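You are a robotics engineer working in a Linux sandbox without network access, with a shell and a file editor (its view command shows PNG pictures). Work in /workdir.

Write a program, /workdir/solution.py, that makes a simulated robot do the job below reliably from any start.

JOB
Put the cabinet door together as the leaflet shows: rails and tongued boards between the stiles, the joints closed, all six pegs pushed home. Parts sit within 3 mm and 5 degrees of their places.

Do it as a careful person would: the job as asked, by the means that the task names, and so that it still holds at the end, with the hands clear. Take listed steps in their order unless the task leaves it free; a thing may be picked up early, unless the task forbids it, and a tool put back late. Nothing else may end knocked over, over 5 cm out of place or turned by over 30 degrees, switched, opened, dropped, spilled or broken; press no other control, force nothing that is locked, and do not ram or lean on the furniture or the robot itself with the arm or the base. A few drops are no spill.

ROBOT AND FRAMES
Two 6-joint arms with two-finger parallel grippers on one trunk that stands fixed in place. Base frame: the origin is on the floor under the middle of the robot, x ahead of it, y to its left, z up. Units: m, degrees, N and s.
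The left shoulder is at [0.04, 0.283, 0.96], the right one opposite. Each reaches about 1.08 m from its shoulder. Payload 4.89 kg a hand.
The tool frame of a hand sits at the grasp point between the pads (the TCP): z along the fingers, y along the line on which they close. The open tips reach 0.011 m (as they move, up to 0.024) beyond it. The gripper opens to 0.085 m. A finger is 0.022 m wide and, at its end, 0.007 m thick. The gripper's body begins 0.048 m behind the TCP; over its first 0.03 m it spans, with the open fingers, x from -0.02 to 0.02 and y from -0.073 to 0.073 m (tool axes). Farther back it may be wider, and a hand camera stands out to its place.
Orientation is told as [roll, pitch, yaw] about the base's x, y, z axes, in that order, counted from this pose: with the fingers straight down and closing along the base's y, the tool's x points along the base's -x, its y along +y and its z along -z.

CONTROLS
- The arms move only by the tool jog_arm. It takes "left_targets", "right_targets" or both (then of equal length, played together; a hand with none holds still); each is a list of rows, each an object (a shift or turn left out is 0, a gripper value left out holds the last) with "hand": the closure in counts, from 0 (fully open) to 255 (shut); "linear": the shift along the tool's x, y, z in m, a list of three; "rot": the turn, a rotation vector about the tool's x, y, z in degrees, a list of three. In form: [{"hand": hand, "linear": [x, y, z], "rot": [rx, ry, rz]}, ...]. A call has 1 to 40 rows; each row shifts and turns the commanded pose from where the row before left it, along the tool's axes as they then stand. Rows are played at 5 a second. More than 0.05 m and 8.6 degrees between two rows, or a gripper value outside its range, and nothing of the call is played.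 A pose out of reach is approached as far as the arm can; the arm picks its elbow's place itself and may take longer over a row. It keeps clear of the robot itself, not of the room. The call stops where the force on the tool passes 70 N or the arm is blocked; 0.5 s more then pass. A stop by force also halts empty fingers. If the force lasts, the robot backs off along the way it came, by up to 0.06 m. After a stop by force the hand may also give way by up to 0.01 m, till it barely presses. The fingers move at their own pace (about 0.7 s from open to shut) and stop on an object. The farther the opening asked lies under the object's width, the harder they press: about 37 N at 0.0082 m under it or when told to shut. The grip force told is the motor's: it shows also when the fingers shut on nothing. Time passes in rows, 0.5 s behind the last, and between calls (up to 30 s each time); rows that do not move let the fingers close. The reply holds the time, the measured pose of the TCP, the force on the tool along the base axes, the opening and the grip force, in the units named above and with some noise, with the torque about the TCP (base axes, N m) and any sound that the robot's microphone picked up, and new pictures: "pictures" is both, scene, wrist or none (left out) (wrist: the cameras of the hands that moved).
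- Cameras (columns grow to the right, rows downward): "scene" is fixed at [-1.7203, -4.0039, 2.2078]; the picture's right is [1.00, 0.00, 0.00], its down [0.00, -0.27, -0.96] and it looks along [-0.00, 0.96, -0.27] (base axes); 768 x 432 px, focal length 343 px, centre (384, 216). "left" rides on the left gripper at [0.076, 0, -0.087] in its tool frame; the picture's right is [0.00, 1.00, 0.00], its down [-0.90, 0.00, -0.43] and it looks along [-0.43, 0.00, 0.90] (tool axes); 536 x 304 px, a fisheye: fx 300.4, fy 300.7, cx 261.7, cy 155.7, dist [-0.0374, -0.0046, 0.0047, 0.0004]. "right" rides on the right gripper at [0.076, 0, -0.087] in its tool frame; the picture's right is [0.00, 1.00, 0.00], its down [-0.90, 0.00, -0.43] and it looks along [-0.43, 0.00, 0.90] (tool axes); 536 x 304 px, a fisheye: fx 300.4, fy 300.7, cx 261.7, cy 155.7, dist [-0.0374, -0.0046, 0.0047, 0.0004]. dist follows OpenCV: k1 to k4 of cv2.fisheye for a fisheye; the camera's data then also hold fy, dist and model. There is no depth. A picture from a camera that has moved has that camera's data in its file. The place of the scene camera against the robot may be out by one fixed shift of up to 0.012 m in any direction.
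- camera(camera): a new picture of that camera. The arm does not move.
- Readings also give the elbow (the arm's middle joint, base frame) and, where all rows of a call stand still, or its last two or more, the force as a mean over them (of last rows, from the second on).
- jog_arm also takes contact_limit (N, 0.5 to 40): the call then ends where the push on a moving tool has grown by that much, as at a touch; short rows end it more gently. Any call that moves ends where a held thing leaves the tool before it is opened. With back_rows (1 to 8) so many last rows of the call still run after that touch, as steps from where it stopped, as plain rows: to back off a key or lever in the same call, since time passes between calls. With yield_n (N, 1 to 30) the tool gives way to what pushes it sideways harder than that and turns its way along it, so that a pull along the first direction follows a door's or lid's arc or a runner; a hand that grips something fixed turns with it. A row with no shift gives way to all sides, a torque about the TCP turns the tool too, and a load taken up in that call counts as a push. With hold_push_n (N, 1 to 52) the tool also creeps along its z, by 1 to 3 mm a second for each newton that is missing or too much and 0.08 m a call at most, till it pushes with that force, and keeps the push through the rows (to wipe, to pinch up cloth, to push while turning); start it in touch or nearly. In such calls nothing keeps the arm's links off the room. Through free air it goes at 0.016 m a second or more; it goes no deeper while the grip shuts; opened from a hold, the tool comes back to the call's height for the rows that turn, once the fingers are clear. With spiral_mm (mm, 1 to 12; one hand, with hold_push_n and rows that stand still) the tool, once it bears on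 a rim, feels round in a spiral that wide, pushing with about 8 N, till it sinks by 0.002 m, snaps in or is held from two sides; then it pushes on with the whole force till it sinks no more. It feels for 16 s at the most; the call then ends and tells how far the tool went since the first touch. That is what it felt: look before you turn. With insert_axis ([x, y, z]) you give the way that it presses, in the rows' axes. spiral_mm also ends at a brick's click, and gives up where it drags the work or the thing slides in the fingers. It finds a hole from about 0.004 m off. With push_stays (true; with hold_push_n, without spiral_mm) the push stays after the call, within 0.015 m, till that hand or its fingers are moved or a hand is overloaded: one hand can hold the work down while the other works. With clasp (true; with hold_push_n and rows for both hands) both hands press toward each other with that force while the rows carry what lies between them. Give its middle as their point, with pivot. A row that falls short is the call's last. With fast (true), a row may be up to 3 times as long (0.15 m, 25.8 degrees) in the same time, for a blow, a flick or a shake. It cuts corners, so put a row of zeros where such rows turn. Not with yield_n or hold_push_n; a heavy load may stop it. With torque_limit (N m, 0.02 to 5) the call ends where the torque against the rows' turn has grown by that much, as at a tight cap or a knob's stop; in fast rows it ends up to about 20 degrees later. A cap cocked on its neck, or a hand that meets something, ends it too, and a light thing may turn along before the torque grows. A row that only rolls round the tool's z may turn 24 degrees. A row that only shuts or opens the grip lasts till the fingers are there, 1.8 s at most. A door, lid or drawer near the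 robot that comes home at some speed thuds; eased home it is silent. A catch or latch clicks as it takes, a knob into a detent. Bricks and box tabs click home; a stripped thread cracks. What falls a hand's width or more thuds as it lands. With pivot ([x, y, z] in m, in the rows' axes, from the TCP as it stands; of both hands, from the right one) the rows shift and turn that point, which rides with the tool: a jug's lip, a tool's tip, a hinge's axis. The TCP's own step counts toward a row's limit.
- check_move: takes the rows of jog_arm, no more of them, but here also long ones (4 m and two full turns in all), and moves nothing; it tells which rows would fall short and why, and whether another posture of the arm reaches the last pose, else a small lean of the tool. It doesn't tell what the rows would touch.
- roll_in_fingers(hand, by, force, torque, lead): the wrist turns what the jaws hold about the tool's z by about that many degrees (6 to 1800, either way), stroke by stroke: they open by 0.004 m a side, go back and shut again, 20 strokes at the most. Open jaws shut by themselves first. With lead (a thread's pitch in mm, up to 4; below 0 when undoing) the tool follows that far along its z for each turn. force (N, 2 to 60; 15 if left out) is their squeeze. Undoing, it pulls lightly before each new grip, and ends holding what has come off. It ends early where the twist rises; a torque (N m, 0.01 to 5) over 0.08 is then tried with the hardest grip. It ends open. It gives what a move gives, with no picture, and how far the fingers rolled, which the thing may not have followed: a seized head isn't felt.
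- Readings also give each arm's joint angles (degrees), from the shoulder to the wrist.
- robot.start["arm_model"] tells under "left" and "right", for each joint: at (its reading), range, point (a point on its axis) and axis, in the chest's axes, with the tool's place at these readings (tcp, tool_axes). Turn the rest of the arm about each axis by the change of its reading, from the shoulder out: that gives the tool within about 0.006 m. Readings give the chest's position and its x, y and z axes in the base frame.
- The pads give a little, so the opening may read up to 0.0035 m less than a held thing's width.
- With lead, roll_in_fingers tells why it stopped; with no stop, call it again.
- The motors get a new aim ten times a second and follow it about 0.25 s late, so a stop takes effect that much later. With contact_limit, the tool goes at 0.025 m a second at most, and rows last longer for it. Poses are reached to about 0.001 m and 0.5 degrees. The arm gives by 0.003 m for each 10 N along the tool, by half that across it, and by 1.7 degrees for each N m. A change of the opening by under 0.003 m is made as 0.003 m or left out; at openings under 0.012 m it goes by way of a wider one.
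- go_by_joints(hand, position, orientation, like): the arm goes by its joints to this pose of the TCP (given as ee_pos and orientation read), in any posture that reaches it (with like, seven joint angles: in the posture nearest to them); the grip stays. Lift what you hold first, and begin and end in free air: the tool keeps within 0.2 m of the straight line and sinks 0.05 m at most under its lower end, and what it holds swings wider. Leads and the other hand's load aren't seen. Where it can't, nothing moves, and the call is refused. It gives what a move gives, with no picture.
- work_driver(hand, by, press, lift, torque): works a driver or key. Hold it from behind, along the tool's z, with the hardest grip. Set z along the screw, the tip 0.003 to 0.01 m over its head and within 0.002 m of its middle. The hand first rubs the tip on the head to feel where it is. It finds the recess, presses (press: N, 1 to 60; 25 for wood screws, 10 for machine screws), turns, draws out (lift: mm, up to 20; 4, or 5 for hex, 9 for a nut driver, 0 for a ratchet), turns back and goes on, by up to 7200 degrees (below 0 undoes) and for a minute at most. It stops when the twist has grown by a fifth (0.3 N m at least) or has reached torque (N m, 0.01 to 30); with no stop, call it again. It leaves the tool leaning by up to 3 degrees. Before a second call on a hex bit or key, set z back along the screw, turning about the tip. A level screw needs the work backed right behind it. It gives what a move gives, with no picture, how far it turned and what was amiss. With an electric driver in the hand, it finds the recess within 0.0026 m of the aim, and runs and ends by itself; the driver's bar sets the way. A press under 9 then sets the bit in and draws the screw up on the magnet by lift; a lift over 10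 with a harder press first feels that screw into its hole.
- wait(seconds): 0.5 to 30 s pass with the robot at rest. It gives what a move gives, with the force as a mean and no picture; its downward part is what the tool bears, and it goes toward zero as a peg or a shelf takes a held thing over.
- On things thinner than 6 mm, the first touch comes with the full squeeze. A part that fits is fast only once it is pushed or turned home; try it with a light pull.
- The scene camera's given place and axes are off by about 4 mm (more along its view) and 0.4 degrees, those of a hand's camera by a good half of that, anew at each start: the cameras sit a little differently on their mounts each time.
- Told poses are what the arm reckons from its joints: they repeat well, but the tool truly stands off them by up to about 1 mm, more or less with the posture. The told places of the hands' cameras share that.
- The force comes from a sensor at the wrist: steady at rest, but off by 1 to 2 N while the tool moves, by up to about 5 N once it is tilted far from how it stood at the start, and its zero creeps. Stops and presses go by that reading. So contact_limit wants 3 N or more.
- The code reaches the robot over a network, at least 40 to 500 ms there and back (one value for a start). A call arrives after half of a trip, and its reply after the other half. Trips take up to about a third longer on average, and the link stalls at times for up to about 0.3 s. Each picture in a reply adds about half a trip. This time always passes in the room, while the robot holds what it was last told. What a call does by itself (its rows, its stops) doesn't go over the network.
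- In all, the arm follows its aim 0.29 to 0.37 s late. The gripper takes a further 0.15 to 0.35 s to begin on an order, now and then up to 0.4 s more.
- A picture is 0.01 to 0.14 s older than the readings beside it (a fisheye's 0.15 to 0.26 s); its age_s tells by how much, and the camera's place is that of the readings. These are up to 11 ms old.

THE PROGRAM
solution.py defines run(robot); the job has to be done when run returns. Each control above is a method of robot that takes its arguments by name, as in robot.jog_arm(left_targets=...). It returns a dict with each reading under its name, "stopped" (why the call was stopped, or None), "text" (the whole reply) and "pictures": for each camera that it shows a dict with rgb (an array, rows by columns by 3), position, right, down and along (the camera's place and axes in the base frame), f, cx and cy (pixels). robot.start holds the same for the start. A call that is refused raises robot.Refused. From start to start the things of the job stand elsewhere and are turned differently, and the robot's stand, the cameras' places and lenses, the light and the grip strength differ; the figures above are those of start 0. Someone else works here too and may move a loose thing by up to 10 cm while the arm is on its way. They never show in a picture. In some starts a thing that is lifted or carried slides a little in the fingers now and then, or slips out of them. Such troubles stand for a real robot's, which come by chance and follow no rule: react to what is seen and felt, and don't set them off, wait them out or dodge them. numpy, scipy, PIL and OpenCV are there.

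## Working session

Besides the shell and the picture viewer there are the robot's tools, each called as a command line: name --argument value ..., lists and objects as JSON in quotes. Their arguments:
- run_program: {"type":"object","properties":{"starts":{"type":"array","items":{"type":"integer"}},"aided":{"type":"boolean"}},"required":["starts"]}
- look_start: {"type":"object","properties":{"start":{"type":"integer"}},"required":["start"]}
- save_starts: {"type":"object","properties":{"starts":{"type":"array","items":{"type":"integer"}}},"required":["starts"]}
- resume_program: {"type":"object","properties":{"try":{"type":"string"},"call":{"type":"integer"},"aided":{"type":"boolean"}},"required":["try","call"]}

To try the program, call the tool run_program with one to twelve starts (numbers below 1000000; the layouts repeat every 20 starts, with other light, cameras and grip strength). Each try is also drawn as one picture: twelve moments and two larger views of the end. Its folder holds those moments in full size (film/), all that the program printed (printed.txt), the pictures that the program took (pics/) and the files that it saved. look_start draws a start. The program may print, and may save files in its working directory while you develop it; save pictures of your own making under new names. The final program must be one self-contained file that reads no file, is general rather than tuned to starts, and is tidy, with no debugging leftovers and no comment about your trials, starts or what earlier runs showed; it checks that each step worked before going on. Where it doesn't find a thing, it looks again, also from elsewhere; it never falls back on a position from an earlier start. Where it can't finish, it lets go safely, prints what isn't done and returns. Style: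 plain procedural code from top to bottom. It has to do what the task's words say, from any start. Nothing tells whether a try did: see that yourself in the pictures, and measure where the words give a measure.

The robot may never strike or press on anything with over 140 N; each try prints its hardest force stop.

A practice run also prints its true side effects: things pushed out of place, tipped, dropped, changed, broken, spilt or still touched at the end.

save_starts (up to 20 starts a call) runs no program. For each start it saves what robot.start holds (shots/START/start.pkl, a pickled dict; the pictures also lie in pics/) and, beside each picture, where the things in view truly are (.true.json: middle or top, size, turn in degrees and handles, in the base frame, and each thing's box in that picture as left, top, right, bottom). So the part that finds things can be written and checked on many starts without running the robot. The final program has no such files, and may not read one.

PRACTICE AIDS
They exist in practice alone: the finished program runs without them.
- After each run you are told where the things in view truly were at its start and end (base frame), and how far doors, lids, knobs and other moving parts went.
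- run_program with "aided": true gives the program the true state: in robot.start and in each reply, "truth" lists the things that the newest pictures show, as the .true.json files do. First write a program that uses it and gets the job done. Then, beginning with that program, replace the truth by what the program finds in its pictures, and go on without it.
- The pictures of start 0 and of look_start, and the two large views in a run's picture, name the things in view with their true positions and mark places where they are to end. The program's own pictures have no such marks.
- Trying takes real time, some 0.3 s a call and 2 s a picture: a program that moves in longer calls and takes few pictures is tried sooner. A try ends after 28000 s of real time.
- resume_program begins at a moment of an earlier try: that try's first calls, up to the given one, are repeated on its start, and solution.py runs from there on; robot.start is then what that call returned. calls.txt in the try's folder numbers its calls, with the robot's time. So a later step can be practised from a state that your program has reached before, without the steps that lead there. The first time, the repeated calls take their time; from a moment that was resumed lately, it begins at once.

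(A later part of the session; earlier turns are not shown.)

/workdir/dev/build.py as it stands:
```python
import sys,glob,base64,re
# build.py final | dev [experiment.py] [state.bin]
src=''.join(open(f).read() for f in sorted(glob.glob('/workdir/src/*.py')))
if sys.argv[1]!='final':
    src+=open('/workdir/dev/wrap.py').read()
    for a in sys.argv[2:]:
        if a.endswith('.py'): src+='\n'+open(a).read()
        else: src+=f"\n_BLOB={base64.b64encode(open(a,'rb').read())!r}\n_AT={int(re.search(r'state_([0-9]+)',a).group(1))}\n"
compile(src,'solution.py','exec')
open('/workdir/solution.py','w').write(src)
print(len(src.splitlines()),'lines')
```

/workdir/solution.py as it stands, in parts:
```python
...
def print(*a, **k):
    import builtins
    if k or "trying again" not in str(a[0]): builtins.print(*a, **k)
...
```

```bash
cd /workdir && cat src/70_pegs.py src/80_stray.py src/90_run.py
```

```text
# ---------------------------------------------------------------- pegs

PEG_HOLES = [(x, y) for y in (HOLE_Y, 0.164 - HOLE_Y) for x in JOINTS]
STILE_TOP, HOLE_DEPTH, PEG_OPENING = 0.022, 0.019, 0.021
# Where the tip of a peg feels for its hole, along the tool's x and y.
FEELING = np.array([(0, 0), (1.7, 0), (-1.7, 0), (0, 1.6), (0, -1.6), (2, 1.8), (-2, -1.8), (2, -1.8), (-2, 1.8),
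                    (3.6, 0), (-3.6, 0), (5.5, 0), (-5.5, 0)]) / 1000


def standing_pose(top, yaw):
    """The pose of a peg that stands with its top at this point."""
    x, y, z = top + PEG_WIDTH / 2 * heading(yaw) - PEG_LENGTH / 2 * UP
    return np.array([x, y, yaw, z - S.bench, -np.pi / 2, 0])


def peg_grasp(lean):
    """The tool's pose, in a peg's frame, that takes it by its top end with the fingers so far off its axis."""
    frame = tool_frame(np.zeros(3), 0, lean)
    frame[:3, 3] = -0.007 * UP - frame[:3, 2] * (finger_reach(PEG_WIDTH) - 0.006)
    return np.linalg.inv(part_frame(standing_pose(np.zeros(3), 0))) @ frame


def over_peg(hand, top, grasp):
    """The tool's pose at a standing peg, turned away from its arm."""
    return part_frame(standing_pose(top, bearing(top - ARM_BASE[hand]))) @ grasp


def slot_top(slot):
    return to_world(parts_of("peg block")[0].pose, [slot, 0, PEG_TOP_IN_BLOCK])


def hole_top(hole, depth):
    """Where the top of a peg is that sits so deep in a hole."""
    return to_world(S.door.pose, [*hole, STILE_TOP + PEG_LENGTH - depth])


def free_spot(hand):
    """A spot on the bench, with room all round it, that is near the door and handy for a hand."""
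    barred = cv2.dilate(height_map(S.parts) | S.off_bench, np.ones((121, 121)))
    spots = spots_for(new_part("peg", (0, 0, 0)), barred, 0)[:, :2]
    costs = np.linalg.norm(spots - S.hub[:2], axis=1) + 2 * np.linalg.norm(spots - ARM_BASE[hand][:2], axis=1)
    return np.array([*spots[costs.argmin()], S.bench])


def plan_peg(hole, tops):
    """The hand, the number of one of these standing pegs and the grasp with which it gets to a hole most nearly upright."""
    for lean in np.arange(0, 45, 5) * DEGREE:
        grasp, options = peg_grasp(lean), []
        for hand, (i, top) in itertools.product(HANDS, enumerate(tops)):
            frames = np.array([over_peg(hand, point, grasp) for point in (top, hole_top(hole, 0))])
            room = min(slack(hand, frames).min(), slack(hand, shifted(frames, HOVER * UP)).min())
            options.append((min(room, 0.03), -np.linalg.norm(top - hole_top(hole, 0)), hand, i))
        room, _, hand, i = max(options)
        if room > 0.008:
            return hand, i, grasp
    raise Trouble("no arm gets from the peg to the hole")


def nip(hand, width):
    """Shuts the fingers on the loose peg, and checks that they have it."""
    set_fingers(hand, SHUT)
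    if abs(opening(hand) - SIZE[S.peg.kind][1]) > 0.003:
        let_go(hand, width)
        raise Trouble("the fingers missed the peg")
    take_hold(hand, S.peg, np.linalg.inv(part_frame(S.peg.pose)) @ tool_pose(hand))


def take_peg(hand, top, grasp):
    """Takes a standing peg, over which the hand is, by its top. It counts as loose until it sits in a hole."""
    S.peg = new_part("peg", standing_pose(top, bearing(top - ARM_BASE[hand])))
    frame = part_frame(S.peg.pose) @ grasp
    close_in(hand, frame, PEG_OPENING)
    land(hand, frame)
    nip(hand, PEG_OPENING)


def put_peg(hand, pose):
    """Sets the held peg down on the bench."""
    target = part_frame(pose) @ S.held[hand].grasp
    travel(hand, shifted(target, 0.025 * UP))
    touch_down(hand, target)
    S.peg.pose = pose
    let_go(hand, SIZE[S.peg.kind][1] + 0.011)


def draw_peg(hole):
    """Draws a peg for this hole out of the block."""
    block, (hand, i, grasp) = parts_of("peg block")[0], plan_peg(hole, [slot_top(slot) for slot in S.slots])
    hover_over(block, hand, over_peg(hand, slot_top(S.slots[i]), grasp))
    del block.boxes[1 + i]
    take_peg(hand, slot_top(S.slots.pop(i)), grasp)
    follow(hand, line(hand, S.aim[hand], shifted(S.aim[hand], 0.02 * UP), 0.004), None)


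def probe(hand, frame):
    """Bears down lightly with the held peg from just over a pose, and tells how far below that pose it got."""
    go(hand, shifted(frame, 0.003 * UP), 0.006)
    land(hand, shifted(frame, 0.003 * UP))
    go(hand, shifted(frame, -0.0052 * UP), 0.002)
    depth = frame[2, 3] - tool_pose(hand)[2, 3]
    if depth < 0.0013:
        go(hand, shifted(frame, 0.003 * UP), 0.004)
    return depth


def start_peg(hand, hole):
    """Takes the held peg to a hole and sets it in as deep as the grip will push it.

    A touch beside the hole tells the height of the rim. If the peg then does not sink, it tries round about.
    If that fails too, the peg is set down, to be taken afresh.
    """
    grasp, beside = S.held[hand].grasp, (hole[0] - np.copysign(0.013, hole[0] + 0.01), hole[1])
    travel(hand, over_peg(hand, hole_top(hole, -0.03), grasp))
    relocate_door([take_view(hand)])
    over_hole = over_peg(hand, hole_top(hole, 0), grasp)
    if touch_down(hand, shifted(over_hole, hole_top(beside, 0) - hole_top(hole, 0))) and holds(hand):
        over_hole[2, 3] = tool_pose(hand)[2, 3]
        go(hand, shifted(S.aim[hand], 0.004 * UP))
        for x, y in FEELING:
            frame = shifted(over_hole, turn(bearing(over_hole[:3, 1])) @ [y, x, 0])
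            if holds(hand) and probe(hand, frame) >= 0.0013 and holds(hand):
                go(hand, shifted(frame, (0.002 - HOLE_DEPTH) * UP), 0.002, contact_limit=15)
                S.peg, S.peg_shift = None, (tool_pose(hand) - over_hole)[:3, 3] * [1, 1, 0]
                S.door.boxes.append(post(*hole, 0.006, STILE_TOP + PEG_LENGTH))
                go(hand, shifted(S.aim[hand], (tool_pose(hand) - S.aim[hand])[2, 3] * UP))
                return let_go(hand, PEG_OPENING)
    follow(hand, line(hand, S.aim[hand], shifted(S.aim[hand], 0.03 * UP), 0.006), None)
    spot = free_spot(hand)
    put_peg(hand, standing_pose(spot + PEG_LENGTH * UP, bearing(spot - ARM_BASE[hand])))
    raise Trouble("the peg did not find its hole")


def press_peg(hole, force):
    """Finds a peg's top with the shut finger tips, pushes straight down on it, and tells how deep it then sits."""
    top, options = hole_top(hole, 0) + S.peg_shift, []
    for lean, hand in itertools.product((0, 14, 22, 30), sorted(HANDS, key=lambda h: np.linalg.norm(top - S.aim[h][:3, 3]))):
        toward = bearing(top - ARM_BASE[hand])
        frame = tip_pose(top, toward, lean * DEGREE, toward)
        options.append((min(slack(hand, frame), slack(hand, shifted(frame, HOVER * UP)), 0.01), hand, frame))
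    _, hand, frame = max(options, key=lambda option: option[0])
    travel(hand, shifted(frame, 0.005 * UP), SHUT)
    idle, shift = tool_force(hand), np.zeros(3)
    go(hand, shifted(frame, -(HOLE_DEPTH + 0.005) * UP), 0.002, contact_limit=4)
    for _ in range(16):
        push, (*drift, height) = tool_force(hand) - idle, (tool_pose(hand) - frame)[:3, 3]
        if push[2] > force - 3 or height < -HOLE_DEPTH - 0.003 or np.hypot(*drift) > 0.0035:
            break
        shift[:2] += 0.00015 * push[:2] - 0.7 * np.array(drift)
        shift[2] = (S.aim[hand] - frame)[2, 3] - 0.0005 * min(force - push[2], 12)
        go(hand, shifted(frame, shift), 0.003)
    relaxed = shifted(frame, height * UP)
    move(hand, line(hand, S.aim[hand], relaxed, 0.006) + line(hand, relaxed, shifted(frame, 0.02 * UP), 0.01))
    return -height


# ---------------------------------------------------------------- things that have fallen

# Lift, pitch and roll of a part that lies flat, with an end or a side on another part, or wholly on it.
RESTS = [(0, 0, 0), (0.01, 0.12, 0), (0.01, -0.12, 0), (0.01, 0, 0.4), (0.01, 0, -0.4), (0.02, 0, 0), (0.02, 0.22, 0), (0.02, -0.22, 0)]


def borne(part, heights):
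    """Whether a propped part touches something under it, without sinking into it."""
    underside = [box_points(grown((low, (*high[:2], 0)), -0.003, -0.003), 0.003) + rise * UP
                 for (low, high), rise in zip(part.boxes, (0, SIZE["rail"][2] - TENON_TOP))]
    points = to_world(part.pose, np.concatenate(underside))
    under = heights[map_cells(points)] / 1000
    return abs(np.min(points[:, 2] - S.bench - under, where=under > 0, initial=1)) < 0.006


def fit_fallen(views, part):
    """The pose that the views bear out best for a part that has fallen, or None. What clearly lies on top comes first."""
    finds, heights, flips = [], height_map(parts_but(part)), (0, np.pi) if part.kind.endswith("stile") else (0,)
    for view in views:
        for pose, flip, rest in itertools.product(likely_poses([view], part, centre_of(part), 0.15, 4, lift=0.01), flips, RESTS):
            trial = replace(part, pose=np.array([*pose[:2], pose[2] + flip, *rest]))
            fit(views, [trial])
            share, shown = match(views, trial, [])
            if trial.pose[3] < 0.004:
                trial.pose = trial.pose[:3]
            least = 0.8 if propped(trial) and not borne(trial, heights) else FAIR_MATCH
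            if share > least and shown > 0.5 and plausible(views, trial):
                finds.append((propped(trial) and share > GOOD_MATCH, share, tuple(trial.pose)))
    return np.array(max(finds)[2]) if finds else None


def lay_flat(part):
    """Looks for a fallen part, and sets it aside if it has come to lie on others."""
    part.pose, part.lost = part.pose[:3], True
    views = views_around(centre_of(part), 0.27)
    pose = fit_fallen(views, part)
    if pose is not None:
        part.pose, part.lost = pose, False
    if propped(part):
        update(views, parts_but(part))
        set_aside(part, elbow_room(part.kind, part.pose))
    part.fallen = False


UPRIGHT = np.cos(21 * DEGREE)
# Points on a peg's outline, in parts of its half length and half width, and the way out at each.
RIM = np.array([(x, y, 0, y) for x in (-0.7, -0.25, 0.25, 0.7) for y in (1, -1)]
               + [(x, y, x, 0) for x in (1, -1) for y in (0.3, -0.3)]).T[..., None, None]


def peg_likeness(views, heights, pegs, margin):
    """How clearly (up to 1) the views show a dark peg, for each row of a middle and an axis."""
    total, count, middles, axes = 0, 0, pegs[:, :3], unit(pegs[:, 3:])
    for view in views:
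        rays = unit(middles - view.position)
        across = unit(np.cross(axes, rays))
        along = np.cross(rays, across)
        half = sum(size * np.abs(np.sum(axes * way, 1, keepdims=True)) for size, way in ((PEG_LENGTH / 2, along), (0.004, rays)))
        rim = middles + RIM[0] * half * along + RIM[1] * PEG_WIDTH / 2 * across
        out = margin * (RIM[2] * along + RIM[3] * across)
        inner, outer = (np.log(sample(view.light, project(view, points)) + 10) for points in (rim - out, rim + out))
        seen = in_sight(view, middles, known_parts()) & (S.bench + heights[map_cells(rim + out)] / 1000 < middles[:, 2] + 0.004)
        total, count = total + np.sum(seen * np.tanh((outer - inner) / 0.3), 0), count + seen.sum(0)
    ends = middles + np.array([-0.014, 0.014])[:, None, None] * axes
    possible = (np.abs(axes[:, 2]) > UPRIGHT) | (ends[..., 2] > S.bench + heights[map_cells(ends)] / 1000).all(0)
    return possible * total / np.maximum(count, 20)


def fit_peg(views, heights, peg):
    """Tries ever smaller changes to a peg's middle and axis. Gives the likeness that it gets to, and that peg."""
    changes = np.random.default_rng(0).normal(size=(400, 6)) * [1, 1, 2, 70, 70, 70]
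    for size in (0.003, 0.002, 0.0015, 0.001, 0.0007, 0.0005):
        pegs = peg + size * changes
        peg = pegs[np.argsort(-peg_likeness(views, heights, pegs, max(size, 0.0015)))[:20]].mean(0)
        peg[3:] = unit(peg[3:])
    return peg_likeness(views, heights, peg[None], 0.0015)[0], peg


def likely_pegs(centre, radius, height):
    """Looks at a place from three sides. Gives what is most like a loose peg there, with its likeness, the best first."""
    views, heights, spots = views_around(centre, height), height_map(S.parts), plane_grid(centre, radius, 0.003, 0).reshape(-1, 3)
    spots[:, 2] += heights[map_cells(spots)] / 1000
    axes = [UP, *heading(np.arange(12) * np.pi / 12), *unit(heading(np.arange(12) * np.pi / 6) + UP)]
    pegs = np.concatenate([np.column_stack([spots + (0.005 + 0.014 * axis[2]) * UP, np.tile(axis, (len(spots), 1))]) for axis in axes])
    scores, finds = peg_likeness(views, heights, pegs, 0.003), []
    for _ in range(12):
        peg = pegs[scores.argmax()]
        scores[np.linalg.norm(pegs[:, :3] - peg[:3], axis=1) < 0.012] = -1
        finds.append(fit_peg(views, heights, peg))
    return sorted(finds, key=lambda find: -find[0])


def find_peg(place):
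    """Looks for a loose peg at a place, then all over the bench. Gives its middle, and its axis from foot to top."""
    others = [S.middle + turn(S.ahead) @ [depth, side, 0] for depth in (-0.1, 0.15) for side in (-0.4, -0.13, 0.13, 0.4)]
    for centre in [place] + sorted(others, key=lambda other: np.linalg.norm(other - place)):
        for likeness, peg in likely_pegs(centre, 0.17, 0.27)[:2]:
            if likeness > 0.5:
                likeness, peg = likely_pegs(peg[:3], 0.02, 0.16)[0]
            if likeness > 0.7:
                return peg[:3], np.copysign(1, peg[5]) * peg[3:]
    raise Trouble("a peg is not to be found")


def pinch(plan):
    """Takes hold of the loose peg where it lies, with the finger tips all but on what it lies on."""
    hand, frame = plan.hand, part_frame(S.peg.pose) @ plan.grasp
    growth = finger_reach(SIZE[S.peg.kind][1]) - finger_reach(plan.widths[0])
    travel(hand, shifted(frame, HOVER * UP))
    close_in(hand, shifted(frame, 0.003 * UP), plan.widths[0])
    go(hand, shifted(frame, -(0.005 + growth) * UP), 0.001, contact_limit=4)
    go(hand, shifted(S.aim[hand], (0.001 + growth) * UP))
    nip(hand, plan.widths[0])


def shift_peg(middle, axis):
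    """Stands a lying peg up on a free spot. Where there is no room for that, it lays it there, by its sides or by its ends."""
    heights = height_map(S.parts)
    lift = max(middle[2] - PEG_WIDTH / 2 - S.bench, heights[map_cells(middle)] / 1000)
    pose = np.array([*middle[:2], bearing(axis), lift, -np.arcsin(axis[2]) * (axis[2] > 0.1), 0])
    places = list(itertools.product(map(free_spot, HANDS), np.arange(12) * np.pi / 6))
    upright = [standing_pose(spot + PEG_LENGTH * UP, yaw) for spot, yaw in places]
    lying = [(*spot[:2], yaw) for spot, yaw in places]
    for kind, start, goals in (("peg", pose, upright), ("peg", pose * [1, 1, 1, 1, -1, 1] + [0, 0, np.pi, 0, 0, 0], upright),
                               ("peg", pose, lying), ("crosswise peg", [*middle[:2], pose[2] + np.pi / 2, lift, 0, 0], lying)):
        S.peg = new_part(kind, start)
        plan = best_grasp(S.peg, start, goals, heights, offsets=(0, 0.007, -0.007, 0.014))
        if plan:
            pinch(plan)
            return put_peg(plan.hand, plan.goal)
    raise Trouble("the fingers do not get at the peg")


def fetch_peg(hole):
    """Finds the loose peg, stands it up if need be, and takes it by its top."""
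    for _ in range(5):
        middle, axis = find_peg(centre_of(S.peg))
        if axis[2] > UPRIGHT:
            top = middle + (PEG_LENGTH / 2 - 0.002) * axis
            hand, _, grasp = plan_peg(hole, [top])
            travel(hand, shifted(over_peg(hand, top, grasp), HOVER * UP))
            return take_peg(hand, top, grasp)
        shift_peg(middle, axis)
    raise Trouble("the peg does not stand")


# ---------------------------------------------------------------- the job

def set_peg(hole):
    """Puts a peg into a hole and pushes it home."""
    if S.peg_shift is None:
        if not any(S.held.values()):
            (fetch_peg if S.peg else draw_peg)(hole)
        start_peg(max(HANDS, key=holds), hole)
    depth = press_peg(hole, 50)
    if not -0.0008 < depth - HOLE_DEPTH < 0.0025:
        relocate_door(views_of(hole_top(hole, PEG_LENGTH), 0.24))
        depth = press_peg(hole, 60)
    if depth < HOLE_DEPTH - 0.0025:
        raise Trouble("the peg is not home")
    S.peg_shift = None
    del S.door.boxes[-1]
    if depth > HOLE_DEPTH + 0.0025:
        S.peg = new_part("peg", compose(S.door.pose, (*hole, 0)))
        raise Trouble("the peg has come out of its hole")
    S.door.boxes.append(post(*hole, 0.006, STILE_TOP + PEG_LENGTH - depth))


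def begin(robot):
    S.robot, S.reading = robot, robot.start
    S.bench, S.mount = 0.74, {hand: np.zeros(6) for hand in HANDS}
    S.aim, S.doubt, S.held, S.backing = {}, {}, {hand: None for hand in HANDS}, None
    for hand in HANDS:
        reset_aim(hand)
    S.ahead = bearing(S.aim["left"][:3, 3] + S.aim["right"][:3, 3])
    S.hub, S.middle = (depth * heading(S.ahead) + S.bench * UP for depth in (0.6, 0.82))
    S.obstacles = np.zeros(MAP_SHAPE, np.uint8)
    S.parts = [new_part(kind, (0, 0, 0)) for kind in COUNT for _ in range(COUNT[kind])]
    for part in S.parts:
        part.lost = True
    S.door = parts_of("plain stile")[0]
    S.steps = [(kind, seat) for kind in SEATS for seat in SEATS[kind]]
    S.slots, S.holes, S.peg, S.peg_shift = list(SLOTS), list(PEG_HOLES), None, None


def free_hands(keep=()):
    """Notes what has slipped, sets down what is still held unless it is of a kind to keep, and takes the hands off the door."""
    for hand, held in S.held.items():
        if held and not (holds(hand) and held.part.kind in keep):
            held.part.pose, held.part.lost, held.part.fallen = pose_in_hand(hand), True, True
            if holds(hand):
                height = transform(S.aim[hand], held.points)[:, 2].min() - S.bench
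                go(hand, shifted(S.aim[hand], -height * UP), 0.004, contact_limit=7)
                let_go(hand, opening(hand) + 0.01)
            S.held[hand] = None
        stand_back(hand)


def attempt(step, *details):
    """Does a step. After trouble it frees the hands, looks the place over, finds what is missing and tries again."""
    scene = None
    for tries_left in range(11, -1, -1):
        try:
            if scene is not None:
                free_hands(keep=["peg"])
                for part in S.parts:
                    if part.fallen:
                        lay_flat(part)
                update(views_of(scene, 0.3), S.parts)
            find_lost()
            return step(*details)
        except Trouble as trouble:
            if not tries_left:
                raise
            print(f"{trouble}; trying again")
            scene = S.scene


def assemble():
    survey()
    choose_site()
    attempt(lay_stile)
    while S.steps:
        kind, seat = S.steps[0]
        attempt(fit_part, kind, seat)
        S.steps.pop(0)
        if kind == "board" and abs(seat[0]) < 0.07:
            attempt(square_rails)
    while S.holes:
        attempt(set_peg, S.holes[0])
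        S.holes.pop(0)


def run(robot):
    begin(robot)
    try:
        assemble()
        print("The door is together, and all six pegs are home.")
    except (Trouble, robot.Refused) as trouble:
        kinds = [kind for kind, _ in S.steps] + ["peg"] * len(S.holes)
        print(f"Stopped: {trouble}. Not fitted:", ", ".join(f"{kinds.count(kind)} x {kind}" for kind in dict.fromkeys(kinds)))
        free_hands()
    for hand in HANDS:
        with contextlib.suppress(Trouble):
            park(hand)
```

```bash
cd /workdir && cp -r src /tmp/src_047 && python3 dev/build.py final && python3 -m pyflakes solution.py; python3 - <<'E'
import re,ast
s=open('/workdir/solution.py').read()
t=ast.parse(s)
names=[n.name for n in t.body if isinstance(n,(ast.FunctionDef,ast.ClassDef))]
for n in t.body:
    if isinstance(n,ast.Assign):
        for tg in n.targets:
            for x in ast.walk(tg):
                if isinstance(x,ast.Name): names.append(x.id)
for n in names:
    if len(re.findall(r'\b'+n+r'\b',s))<2: print('unused',n)
print(max(len(l) for l in s.splitlines()))
print([i for i,l in enumerate(s.splitlines()) if l.startswith('# -----')])
E
grep -n -B3 -A2 '^# -----' solution.py | head -90
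```

```text
2017 lines
136
[69, 156, 242, 474, 689, 791, 995, 1251, 1617, 1772, 1918]
67-    offset: np.ndarray = None
68-
69-
70:# ---------------------------------------------------------------- geometry
71-
72-def wrap(angle, period=2 * np.pi):
--
154-    return inside
155-
156-
157:# ---------------------------------------------------------------- parts
158-
159-def post(x, y, radius, height):
--
240-    return holes | ~(covered(others, points) | covered(others, dark))
241-
242-
243:# ---------------------------------------------------------------- arms
244-
245-FINGERS_DOWN = np.diag([-1.0, 1.0, -1.0])
--
472-                    + line(hand, shifted(frame, 0.008 * UP), shifted(frame, -0.009 * UP), 0.0012), contact_limit=4)
473-
474-
475:# ---------------------------------------------------------------- pictures
476-
477-# Weights of the colours: wood is lighter than the bench, and yellower, which shows also in the hand's own shadow.
--
687-    return poses
688-
689-
690:# ---------------------------------------------------------------- ways through the air
691-
692-HOVER = 0.075
--
789-        follow(hand, way_to(hand, home(hand)), OPEN)
790-
791-
792:# ---------------------------------------------------------------- finding the parts
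793-
794-CLEAR_SIGHT = np.array([-np.sin(15 * DEGREE), 0, np.cos(15 * DEGREE)])
--
993-    fit(views, S.parts, calibrate=True, reaches=(0.004, 0.003, 0.002, 0.002))
994-
995-
996:# ---------------------------------------------------------------- moving loose parts
997-
998-TIP_GAP = 0.0035
--
1249-    raise Trouble(f"no way to bring the {part.kind} to its place")
1250-
1251-
1252:# ---------------------------------------------------------------- joining the parts
1253-
1254-# Where the parts belong, in the frame of the plain stile.
--
1615-    raise Trouble(f"the {kind} does not go home")
1616-
1617-
1618:# ---------------------------------------------------------------- pegs
1619-
1620-PEG_HOLES = [(x, y) for y in (HOLE_Y, 0.164 - HOLE_Y) for x in JOINTS]
--
1770-    return -height
1771-
1772-
1773:# ---------------------------------------------------------------- things that have fallen
1774-
1775-# Lift, pitch and roll of a part that lies flat, with an end or a side on another part, or wholly on it.
--
1916-    raise Trouble("the peg does not stand")
1917-
1918-
1919:# ---------------------------------------------------------------- the job
1920-
1921-def set_peg(hole):
python3.13: No module named pyflakes
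```

run_program --starts '[200,201,202,203,204,205,206,207,208,209]' --aided false

```text
start 200: the program ran to its end; ended at 1425 s after 651 calls; force stops 0; side effects: none; picture: runs/047_start200/film.png
truly, at the start (base frame, m): plain door stile middle [0.88, -0.103, 0.751], turned 120.0 degrees; knobbed door stile middle [0.683, -0.067, 0.764], turned -87.0 degrees; door rail middle [0.935, 0.172, 0.751], turned -89.0 degrees; door rail middle [0.847, 0.244, 0.751], turned -92.0 degrees; door rail middle [0.83, 0.314, 0.751], turned -92.0 degrees; tongued board middle [0.742, -0.325, 0.749], turned -89.0 degrees; tongued board middle [0.753, -0.444, 0.749], turned -91.0 degrees; tongued board middle [0.912, -0.329, 0.749], turned -94.0 degrees; tongued board middle [0.938, -0.42, 0.749], turned -88.0 degrees; door peg middle [0.671, 0.358, 0.768], turned -87.0 degrees; door peg middle [0.673, 0.32, 0.768], turned -87.0 degrees; door peg middle [0.674, 0.282, 0.768], turned -87.0 degrees; door peg middle [0.676, 0.244, 0.768], turned -87.0 degrees; door peg middle [0.678, 0.207, 0.768], turned -87.0 degrees; door peg middle [0.68, 0.169, 0.768], turned -87.0 degrees; peg block middle [0.675, 0.263, 0.75], turned -87.0 degrees
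truly, at the end (base frame, m): plain door stile middle [0.651, -0.056, 0.751], turned 89.0 degrees; knobbed door stile middle [0.816, -0.06, 0.764], turned 88.0 degrees; door rail middle [0.734, -0.058, 0.751], turned -91.0 degrees; door rail middle [0.737, 0.09, 0.751], turned -91.0 degrees; door rail middle [0.73, -0.206, 0.751], turned -91.0 degrees; tongued board middle [0.731, -0.158, 0.749], turned -91.0 degrees; tongued board middle [0.735, -0.01, 0.749], turned -91.0 degrees; tongued board middle [0.732, -0.107, 0.749], turned -91.0 degrees; tongued board middle [0.736, 0.042, 0.749], turned -92.0 degrees; door peg middle [0.806, -0.208, 0.761], turned -121.0 degrees; door peg middle [0.81, -0.059, 0.761], turned -111.0 degrees; door peg middle [0.654, -0.204, 0.761], turned -119.0 degrees; door peg middle [0.658, -0.057, 0.761], turned -106.0 degrees; door peg middle [0.661, 0.092, 0.761], turned -90.0 degrees; peg block middle [0.675, 0.264, 0.75], turned -87.0 degrees
the board slipped out of the fingers; trying again
something lies where the board should go; trying again
The door is together, and all six pegs are home.

start 201: the program ran to its end; ended at 1261 s after 666 calls; force stops 0; side effects: none; picture: runs/047_start201/film.png
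truly, at the start (base frame, m): plain door stile middle [0.877, -0.043, 0.751], turned 119.0 degrees; knobbed door stile middle [0.685, -0.029, 0.764], turned -83.0 degrees; door rail middle [0.878, 0.207, 0.751], turned -103.0 degrees; door rail middle [0.929, 0.312, 0.751], turned -91.0 degrees; door rail middle [0.93, 0.392, 0.751], turned -83.0 degrees; tongued board middle [0.709, -0.27, 0.749], turned -91.0 degrees; tongued board middle [0.747, -0.396, 0.749], turned -69.0 degrees; tongued board middle [0.895, -0.263, 0.749], turned -96.0 degrees; tongued board middle [0.957, -0.389, 0.749], turned -61.0 degrees; door peg middle [0.701, 0.434, 0.768], turned -93.0 degrees; door peg middle [0.699, 0.396, 0.768], turned -93.0 degrees; door peg middle [0.697, 0.358, 0.768], turned -93.0 degrees; door peg middle [0.695, 0.32, 0.768], turned -93.0 degrees; door peg middle [0.693, 0.282, 0.768], turned -93.0 degrees; door peg middle [0.691, 0.244, 0.768], turned -93.0 degrees; peg block middle [0.696, 0.339, 0.75], turned -93.0 degrees
truly, at the end (base frame, m): plain door stile middle [0.658, -0.022, 0.751], turned 90.0 degrees; knobbed door stile middle [0.822, -0.021, 0.764], turned 90.0 degrees; door rail middle [0.739, 0.126, 0.751], turned -90.0 degrees; door rail middle [0.74, -0.021, 0.751], turned -90.0 degrees; door rail middle [0.741, -0.169, 0.751], turned -89.0 degrees; tongued board middle [0.74, -0.121, 0.749], turned -89.0 degrees; tongued board middle [0.739, 0.079, 0.749], turned -90.0 degrees; tongued board middle [0.74, -0.069, 0.749], turned -89.0 degrees; tongued board middle [0.739, 0.027, 0.749], turned -90.0 degrees; door peg middle [0.817, -0.169, 0.761], turned -133.0 degrees; door peg middle [0.816, -0.021, 0.761], turned -122.0 degrees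; door peg middle [0.816, 0.127, 0.761], turned -105.0 degrees; door peg middle [0.665, -0.17, 0.761], turned -127.0 degrees; door peg middle [0.664, -0.022, 0.761], turned -117.0 degrees; door peg middle [0.663, 0.126, 0.761], turned -101.0 degrees; peg block middle [0.696, 0.339, 0.75], turned -93.0 degrees
the board slipped out of the fingers; trying again
The door is together, and all six pegs are home.

start 202: the program ran to its end; ended at 3874 s after 1682 calls; force stops 0; side effects: none; picture: runs/047_start202/film.png
truly, at the start (base frame, m): plain door stile middle [0.873, -0.094, 0.751], turned -108.0 degrees; knobbed door stile middle [0.704, -0.134, 0.764], turned -92.0 degrees; door rail middle [0.868, 0.127, 0.751], turned -91.0 degrees; door rail middle [0.944, 0.201, 0.751], turned -91.0 degrees; door rail middle [0.838, 0.318, 0.751], turned 55.0 degrees; tongued board middle [0.741, -0.358, 0.749], turned -91.0 degrees; tongued board middle [0.728, -0.44, 0.749], turned -101.0 degrees; tongued board middle [0.923, -0.324, 0.749], turned -93.0 degrees; tongued board middle [0.978, -0.467, 0.749], turned -126.0 degrees; door peg middle [0.691, 0.291, 0.768], turned -84.0 degrees; door peg middle [0.695, 0.254, 0.768], turned -84.0 degrees; door peg middle [0.699, 0.216, 0.768], turned -84.0 degrees; door peg middle [0.703, 0.178, 0.768], turned -84.0 degrees; door peg middle [0.707, 0.14, 0.768], turned -84.0 degrees; door peg middle [0.71, 0.102, 0.768], turned -84.0 degrees; peg block middle [0.701, 0.197, 0.75], turned -84.0 degrees
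truly, at the end (base frame, m): plain door stile middle [0.838, -0.123, 0.751], turned -180.0 degrees; knobbed door stile middle [0.843, 0.061, 0.764], turned 177.0 degrees; door rail middle [0.689, -0.041, 0.751], turned 1.0 degrees; door rail middle [0.838, -0.041, 0.751], turned 0.0 degrees; door rail middle [0.988, -0.04, 0.751], turned 179.0 degrees; tongued board middle [0.938, -0.04, 0.749], turned 0.0 degrees; tongued board middle [0.738, -0.041, 0.749], turned 0.0 degrees; tongued board middle [0.887, -0.041, 0.749], turned -180.0 degrees; tongued board middle [0.789, -0.041, 0.749], turned 1.0 degrees; door peg middle [0.704, 0.288, 0.768], turned -110.0 degrees; door peg middle [0.691, 0.253, 0.768], turned -109.0 degrees; door peg middle [0.678, 0.217, 0.768], turned -109.0 degrees; door peg middle [0.666, 0.181, 0.768], turned -109.0 degrees; door peg middle [0.653, 0.145, 0.768], turned -109.0 degrees; door peg middle [0.641, 0.11, 0.768], turned -109.0 degrees; peg block middle [0.672, 0.199, 0.75], turned -109.0 degrees
the fingers landed on something; trying again
the fingers landed on something; trying again
the fingers landed on something; trying again
there is no way for the left hand; trying again
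there is no way for the left hand; trying again
there is no way for the left hand; trying again
the fingers landed on something; trying again
something lies where the knobbed stile should go; trying again
something lies where the knobbed stile should go; trying again
something lies where the knobbed stile should go; trying again
the fingers landed on something; trying again
the fingers landed on something; trying again
Stopped: the fingers landed on something. Not fitted: 1 x knobbed stile, 6 x peg

start 203: the program ran to its end; ended at 1494 s after 706 calls; force stops 0; side effects: none; picture: runs/047_start203/film.png
truly, at the start (base frame, m): plain door stile middle [0.884, -0.019, 0.751], turned 42.0 degrees; knobbed door stile middle [0.664, -0.067, 0.764], turned -87.0 degrees; door rail middle [0.863, 0.166, 0.751], turned -90.0 degrees; door rail middle [0.888, 0.244, 0.751], turned -83.0 degrees; door rail middle [0.876, 0.374, 0.751], turned -60.0 degrees; tongued board middle [0.749, -0.341, 0.749], turned -87.0 degrees; tongued board middle [0.762, -0.459, 0.749], turned -101.0 degrees; tongued board middle [0.911, -0.268, 0.749], turned -97.0 degrees; tongued board middle [0.964, -0.459, 0.749], turned -85.0 degrees; door peg middle [0.724, 0.354, 0.768], turned -105.0 degrees; door peg middle [0.714, 0.317, 0.768], turned -105.0 degrees; door peg middle [0.704, 0.28, 0.768], turned -105.0 degrees; door peg middle [0.695, 0.243, 0.768], turned -105.0 degrees; door peg middle [0.685, 0.207, 0.768], turned -105.0 degrees; door peg middle [0.676, 0.17, 0.768], turned -105.0 degrees; peg block middle [0.7, 0.262, 0.75], turned -105.0 degrees
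truly, at the end (base frame, m): plain door stile middle [0.656, -0.059, 0.751], turned 89.0 degrees; knobbed door stile middle [0.82, -0.061, 0.764], turned 89.0 degrees; door rail middle [0.74, 0.088, 0.751], turned -91.0 degrees; door rail middle [0.738, -0.06, 0.751], turned -91.0 degrees; door rail middle [0.736, -0.208, 0.751], turned -91.0 degrees; tongued board middle [0.737, -0.107, 0.749], turned -91.0 degrees; tongued board middle [0.74, 0.04, 0.749], turned -91.0 degrees; tongued board middle [0.736, -0.16, 0.749], turned 89.0 degrees; tongued board middle [0.738, -0.012, 0.749], turned -91.0 degrees; door peg middle [0.812, -0.209, 0.761], turned -139.0 degrees; door peg middle [0.814, -0.061, 0.761], turned -128.0 degrees; door peg middle [0.66, -0.207, 0.761], turned -135.0 degrees; door peg middle [0.662, -0.059, 0.761], turned -124.0 degrees; door peg middle [0.664, 0.089, 0.761], turned -109.0 degrees; peg block middle [0.7, 0.262, 0.75], turned -105.0 degrees
the plain stile is not where it was; trying again
The door is together, and all six pegs are home.

start 204: the program ran to its end; ended at 1343 s after 692 calls; force stops 0; side effects: none; picture: runs/047_start204/film.png
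truly, at the start (base frame, m): plain door stile middle [0.924, -0.115, 0.751], turned -128.0 degrees; knobbed door stile middle [0.727, -0.063, 0.764], turned -84.0 degrees; door rail middle [0.892, 0.138, 0.751], turned 118.0 degrees; door rail middle [0.913, 0.25, 0.751], turned -93.0 degrees; door rail middle [0.904, 0.354, 0.751], turned -74.0 degrees; tongued board middle [0.721, -0.343, 0.749], turned -88.0 degrees; tongued board middle [0.727, -0.421, 0.749], turned -82.0 degrees; tongued board middle [0.891, -0.311, 0.749], turned -91.0 degrees; tongued board middle [0.952, -0.431, 0.749], turned -100.0 degrees; door peg middle [0.683, 0.385, 0.768], turned -85.0 degrees; door peg middle [0.687, 0.347, 0.768], turned -85.0 degrees; door peg middle [0.69, 0.309, 0.768], turned -85.0 degrees; door peg middle [0.694, 0.271, 0.768], turned -85.0 degrees; door peg middle [0.697, 0.233, 0.768], turned -85.0 degrees; door peg middle [0.7, 0.196, 0.768], turned -85.0 degrees; peg block middle [0.692, 0.29, 0.75], turned -85.0 degrees
truly, at the end (base frame, m): plain door stile middle [0.649, -0.032, 0.751], turned 90.0 degrees; knobbed door stile middle [0.813, -0.031, 0.764], turned 90.0 degrees; door rail middle [0.73, 0.116, 0.751], turned 90.0 degrees; door rail middle [0.731, -0.032, 0.751], turned -90.0 degrees; door rail middle [0.732, -0.18, 0.751], turned -90.0 degrees; tongued board middle [0.731, -0.079, 0.749], turned -90.0 degrees; tongued board middle [0.731, 0.068, 0.749], turned -90.0 degrees; tongued board middle [0.731, -0.131, 0.749], turned -89.0 degrees; tongued board middle [0.731, 0.016, 0.749], turned -90.0 degrees; door peg middle [0.808, -0.179, 0.761], turned -121.0 degrees; door peg middle [0.807, -0.031, 0.761], turned -109.0 degrees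; door peg middle [0.807, 0.116, 0.761], turned -100.0 degrees; door peg middle [0.656, -0.18, 0.761], turned -118.0 degrees; door peg middle [0.655, -0.032, 0.761], turned -110.0 degrees; door peg middle [0.655, 0.116, 0.761], turned -88.0 degrees; peg block middle [0.692, 0.29, 0.75], turned -85.0 degrees
The door is together, and all six pegs are home.

start 205: the program ran to its end; ended at 1261 s after 576 calls; force stops 0; side effects: none; picture: runs/047_start205/film.png
truly, at the start (base frame, m): plain door stile middle [0.919, -0.062, 0.751], turned -94.0 degrees; knobbed door stile middle [0.782, -0.102, 0.764], turned 99.0 degrees; door rail middle [0.848, 0.163, 0.751], turned -94.0 degrees; door rail middle [0.829, 0.243, 0.751], turned -93.0 degrees; door rail middle [0.975, 0.38, 0.751], turned -83.0 degrees; tongued board middle [0.724, -0.332, 0.749], turned -81.0 degrees; tongued board middle [0.735, -0.457, 0.749], turned -77.0 degrees; tongued board middle [1.018, -0.308, 0.749], turned -107.0 degrees; tongued board middle [0.971, -0.446, 0.749], turned -91.0 degrees; door peg middle [0.666, 0.364, 0.768], turned -85.0 degrees; door peg middle [0.669, 0.326, 0.768], turned -85.0 degrees; door peg middle [0.673, 0.288, 0.768], turned -85.0 degrees; door peg middle [0.676, 0.251, 0.768], turned -85.0 degrees; door peg middle [0.68, 0.213, 0.768], turned -85.0 degrees; door peg middle [0.683, 0.175, 0.768], turned -85.0 degrees; peg block middle [0.674, 0.27, 0.75], turned -85.0 degrees
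truly, at the end (base frame, m): plain door stile middle [0.65, -0.066, 0.751], turned 89.0 degrees; knobbed door stile middle [0.814, -0.069, 0.764], turned 89.0 degrees; door rail middle [0.735, 0.081, 0.751], turned -91.0 degrees; door rail middle [0.732, -0.067, 0.751], turned -91.0 degrees; door rail middle [0.729, -0.215, 0.751], turned -91.0 degrees; tongued board middle [0.73, -0.167, 0.749], turned -91.0 degrees; tongued board middle [0.734, 0.033, 0.749], turned 89.0 degrees; tongued board middle [0.731, -0.115, 0.749], turned -91.0 degrees; tongued board middle [0.733, -0.019, 0.749], turned -91.0 degrees; door peg middle [0.805, -0.217, 0.761], turned -120.0 degrees; door peg middle [0.808, -0.069, 0.761], turned -110.0 degrees; door peg middle [0.812, 0.079, 0.761], turned -98.0 degrees; door peg middle [0.653, -0.214, 0.761], turned -121.0 degrees; door peg middle [0.656, -0.066, 0.761], turned -106.0 degrees; door peg middle [0.659, 0.082, 0.761], turned -89.0 degrees; peg block middle [0.674, 0.27, 0.75], turned -85.0 degrees
The door is together, and all six pegs are home.

start 206: the program ran to its end; ended at 1583 s after 676 calls; force stops 0; side effects: none; picture: runs/047_start206/film.png
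truly, at the start (base frame, m): plain door stile middle [0.91, -0.038, 0.751], turned 116.0 degrees; knobbed door stile middle [0.678, -0.052, 0.764], turned -90.0 degrees; door rail middle [0.909, 0.182, 0.751], turned -87.0 degrees; door rail middle [0.899, 0.29, 0.751], turned -87.0 degrees; door rail middle [0.971, 0.416, 0.751], turned -56.0 degrees; tongued board middle [0.735, -0.28, 0.749], turned -82.0 degrees; tongued board middle [0.748, -0.397, 0.749], turned -63.0 degrees; tongued board middle [0.899, -0.27, 0.749], turned -75.0 degrees; tongued board middle [0.945, -0.395, 0.749], turned -86.0 degrees; door peg middle [0.666, 0.372, 0.768], turned -78.0 degrees; door peg middle [0.674, 0.335, 0.768], turned -78.0 degrees; door peg middle [0.681, 0.298, 0.768], turned -78.0 degrees; door peg middle [0.689, 0.261, 0.768], turned -78.0 degrees; door peg middle [0.697, 0.224, 0.768], turned -78.0 degrees; door peg middle [0.705, 0.186, 0.768], turned -78.0 degrees; peg block middle [0.685, 0.279, 0.75], turned -78.0 degrees
truly, at the end (base frame, m): plain door stile middle [0.657, -0.05, 0.751], turned 89.0 degrees; knobbed door stile middle [0.821, -0.053, 0.764], turned 89.0 degrees; door rail middle [0.742, 0.096, 0.751], turned -91.0 degrees; door rail middle [0.739, -0.051, 0.751], turned -91.0 degrees; door rail middle [0.735, -0.199, 0.751], turned -91.0 degrees; tongued board middle [0.738, -0.099, 0.749], turned -91.0 degrees; tongued board middle [0.741, 0.049, 0.749], turned -91.0 degrees; tongued board middle [0.737, -0.151, 0.749], turned -91.0 degrees; tongued board middle [0.74, -0.003, 0.749], turned -91.0 degrees; door peg middle [0.812, -0.201, 0.761], turned -114.0 degrees; door peg middle [0.815, -0.054, 0.761], turned -103.0 degrees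; door peg middle [0.66, -0.198, 0.761], turned -104.0 degrees; door peg middle [0.663, -0.05, 0.761], turned -98.0 degrees; door peg middle [0.666, 0.098, 0.761], turned -86.0 degrees; peg block middle [0.685, 0.279, 0.75], turned -78.0 degrees
the rail is not in the fingers as it should be; trying again
the board slipped out of the fingers; trying again
The door is together, and all six pegs are home.

start 207: the program ran to its end; ended at 1237 s after 586 calls; force stops 0; side effects: none; picture: runs/047_start207/film.png
truly, at the start (base frame, m): plain door stile middle [0.893, -0.072, 0.751], turned -38.0 degrees; knobbed door stile middle [0.67, -0.103, 0.764], turned -93.0 degrees; door rail middle [0.955, 0.123, 0.751], turned -86.0 degrees; door rail middle [0.881, 0.211, 0.751], turned -91.0 degrees; door rail middle [0.895, 0.312, 0.751], turned -87.0 degrees; tongued board middle [0.707, -0.353, 0.749], turned -79.0 degrees; tongued board middle [0.738, -0.482, 0.749], turned -72.0 degrees; tongued board middle [1.011, -0.251, 0.749], turned -101.0 degrees; tongued board middle [0.948, -0.501, 0.749], turned -66.0 degrees; door peg middle [0.69, 0.301, 0.768], turned -86.0 degrees; door peg middle [0.692, 0.263, 0.768], turned -86.0 degrees; door peg middle [0.695, 0.225, 0.768], turned -86.0 degrees; door peg middle [0.697, 0.187, 0.768], turned -86.0 degrees; door peg middle [0.7, 0.149, 0.768], turned -86.0 degrees; door peg middle [0.702, 0.111, 0.768], turned -86.0 degrees; peg block middle [0.696, 0.206, 0.75], turned -86.0 degrees
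truly, at the end (base frame, m): plain door stile middle [0.649, -0.112, 0.751], turned 89.0 degrees; knobbed door stile middle [0.813, -0.114, 0.764], turned 89.0 degrees; door rail middle [0.731, -0.113, 0.751], turned -91.0 degrees; door rail middle [0.733, 0.035, 0.751], turned -91.0 degrees; door rail middle [0.73, -0.26, 0.751], turned -91.0 degrees; tongued board middle [0.73, -0.212, 0.749], turned -91.0 degrees; tongued board middle [0.732, -0.013, 0.749], turned -91.0 degrees; tongued board middle [0.73, -0.161, 0.749], turned 89.0 degrees; tongued board middle [0.732, -0.065, 0.749], turned -91.0 degrees; door peg middle [0.805, -0.262, 0.761], turned -123.0 degrees; door peg middle [0.808, -0.114, 0.761], turned -109.0 degrees; door peg middle [0.809, 0.035, 0.761], turned -96.0 degrees; door peg middle [0.654, -0.26, 0.761], turned -113.0 degrees; door peg middle [0.656, -0.111, 0.761], turned -99.0 degrees; door peg middle [0.657, 0.036, 0.761], turned -88.0 degrees; peg block middle [0.696, 0.206, 0.75], turned -86.0 degrees
The door is together, and all six pegs are home.

start 208: the program ran to its end; ended at 1228 s after 629 calls; force stops 0; side effects: none; picture: runs/047_start208/film.png
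truly, at the start (base frame, m): plain door stile middle [1.014, -0.024, 0.751], turned -78.0 degrees; knobbed door stile middle [0.811, -0.003, 0.764], turned -95.0 degrees; door rail middle [0.924, 0.215, 0.751], turned -91.0 degrees; door rail middle [0.916, 0.285, 0.751], turned -96.0 degrees; door rail middle [0.93, 0.391, 0.751], turned -72.0 degrees; tongued board middle [0.763, -0.246, 0.749], turned -92.0 degrees; tongued board middle [0.856, -0.441, 0.749], turned -96.0 degrees; tongued board middle [0.982, -0.273, 0.749], turned -80.0 degrees; tongued board middle [0.944, -0.356, 0.749], turned -87.0 degrees; door peg middle [0.73, 0.398, 0.768], turned -76.0 degrees; door peg middle [0.739, 0.361, 0.768], turned -76.0 degrees; door peg middle [0.748, 0.324, 0.768], turned -76.0 degrees; door peg middle [0.757, 0.287, 0.768], turned -76.0 degrees; door peg middle [0.767, 0.25, 0.768], turned -76.0 degrees; door peg middle [0.776, 0.213, 0.768], turned -76.0 degrees; peg block middle [0.753, 0.306, 0.75], turned -76.0 degrees
truly, at the end (base frame, m): plain door stile middle [0.702, -0.018, 0.751], turned 90.0 degrees; knobbed door stile middle [0.866, -0.016, 0.764], turned 90.0 degrees; door rail middle [0.783, 0.131, 0.751], turned -90.0 degrees; door rail middle [0.784, -0.017, 0.751], turned -90.0 degrees; door rail middle [0.785, -0.165, 0.751], turned -90.0 degrees; tongued board middle [0.785, -0.117, 0.749], turned -90.0 degrees; tongued board middle [0.784, 0.031, 0.749], turned -90.0 degrees; tongued board middle [0.784, -0.065, 0.749], turned -90.0 degrees; tongued board middle [0.783, 0.082, 0.749], turned -90.0 degrees; door peg middle [0.862, -0.165, 0.761], turned -114.0 degrees; door peg middle [0.86, -0.017, 0.761], turned -101.0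 degrees; door peg middle [0.709, -0.166, 0.761], turned -80.0 degrees; door peg middle [0.708, -0.017, 0.761], turned -94.0 degrees; door peg middle [0.707, 0.13, 0.761], turned -84.0 degrees; peg block middle [0.753, 0.306, 0.75], turned -76.0 degrees
the plain stile is not where it was; trying again
the rail slipped out of the fingers; trying again
the board slipped out of the fingers; trying again
The door is together, and all six pegs are home.

start 209: the program ran to its end; ended at 3846 s after 1610 calls; force stops 0; side effects: none; picture: runs/047_start209/film.png
truly, at the start (base frame, m): plain door stile middle [0.887, -0.048, 0.751], turned 122.0 degrees; knobbed door stile middle [0.701, -0.084, 0.764], turned -101.0 degrees; door rail middle [0.871, 0.172, 0.751], turned -89.0 degrees; door rail middle [0.842, 0.258, 0.751], turned -87.0 degrees; door rail middle [0.902, 0.338, 0.751], turned -84.0 degrees; tongued board middle [0.726, -0.313, 0.749], turned -84.0 degrees; tongued board middle [0.829, -0.491, 0.749], turned -89.0 degrees; tongued board middle [0.892, -0.312, 0.749], turned -111.0 degrees; tongued board middle [0.886, -0.413, 0.749], turned -94.0 degrees; door peg middle [0.677, 0.357, 0.768], turned -83.0 degrees; door peg middle [0.682, 0.319, 0.768], turned -83.0 degrees; door peg middle [0.686, 0.281, 0.768], turned -83.0 degrees; door peg middle [0.691, 0.244, 0.768], turned -83.0 degrees; door peg middle [0.695, 0.206, 0.768], turned -83.0 degrees; door peg middle [0.7, 0.168, 0.768], turned -83.0 degrees; peg block middle [0.689, 0.263, 0.75], turned -83.0 degrees
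truly, at the end (base frame, m): plain door stile middle [0.652, -0.061, 0.751], turned 91.0 degrees; knobbed door stile middle [0.817, -0.059, 0.764], turned 91.0 degrees; door rail middle [0.733, 0.088, 0.751], turned -89.0 degrees; door rail middle [0.735, -0.06, 0.751], turned -90.0 degrees; door rail middle [0.736, -0.208, 0.751], turned -89.0 degrees; tongued board middle [0.735, -0.109, 0.749], turned -90.0 degrees; tongued board middle [0.734, -0.013, 0.749], turned -89.0 degrees; tongued board middle [0.736, -0.161, 0.749], turned -90.0 degrees; tongued board middle [0.733, 0.039, 0.749], turned -90.0 degrees; door peg middle [0.677, 0.357, 0.768], turned -83.0 degrees; door peg middle [0.772, 0.134, 0.745], turned -50.0 degrees; door peg middle [0.809, 0.089, 0.761], turned -96.0 degrees; door peg middle [0.66, -0.209, 0.761], turned -114.0 degrees; door peg middle [0.659, -0.061, 0.761], turned -103.0 degrees; door peg middle [0.657, 0.087, 0.761], turned -85.0 degrees; peg block middle [0.689, 0.263, 0.75], turned -83.0 degrees
the knobbed stile slipped out of the fingers; trying again
the peg slipped out of the fingers; trying again
a peg is not to be found; trying again
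a peg is not to be found; trying again
the fingers missed the peg; trying again
a peg is not to be found; trying again
the fingers missed the peg; trying again
a peg is not to be found; trying again
the fingers missed the peg; trying again
a peg is not to be found; trying again
a peg is not to be found; trying again
the fingers missed the peg; trying again
Stopped: the fingers missed the peg. Not fitted: 2 x peg
```

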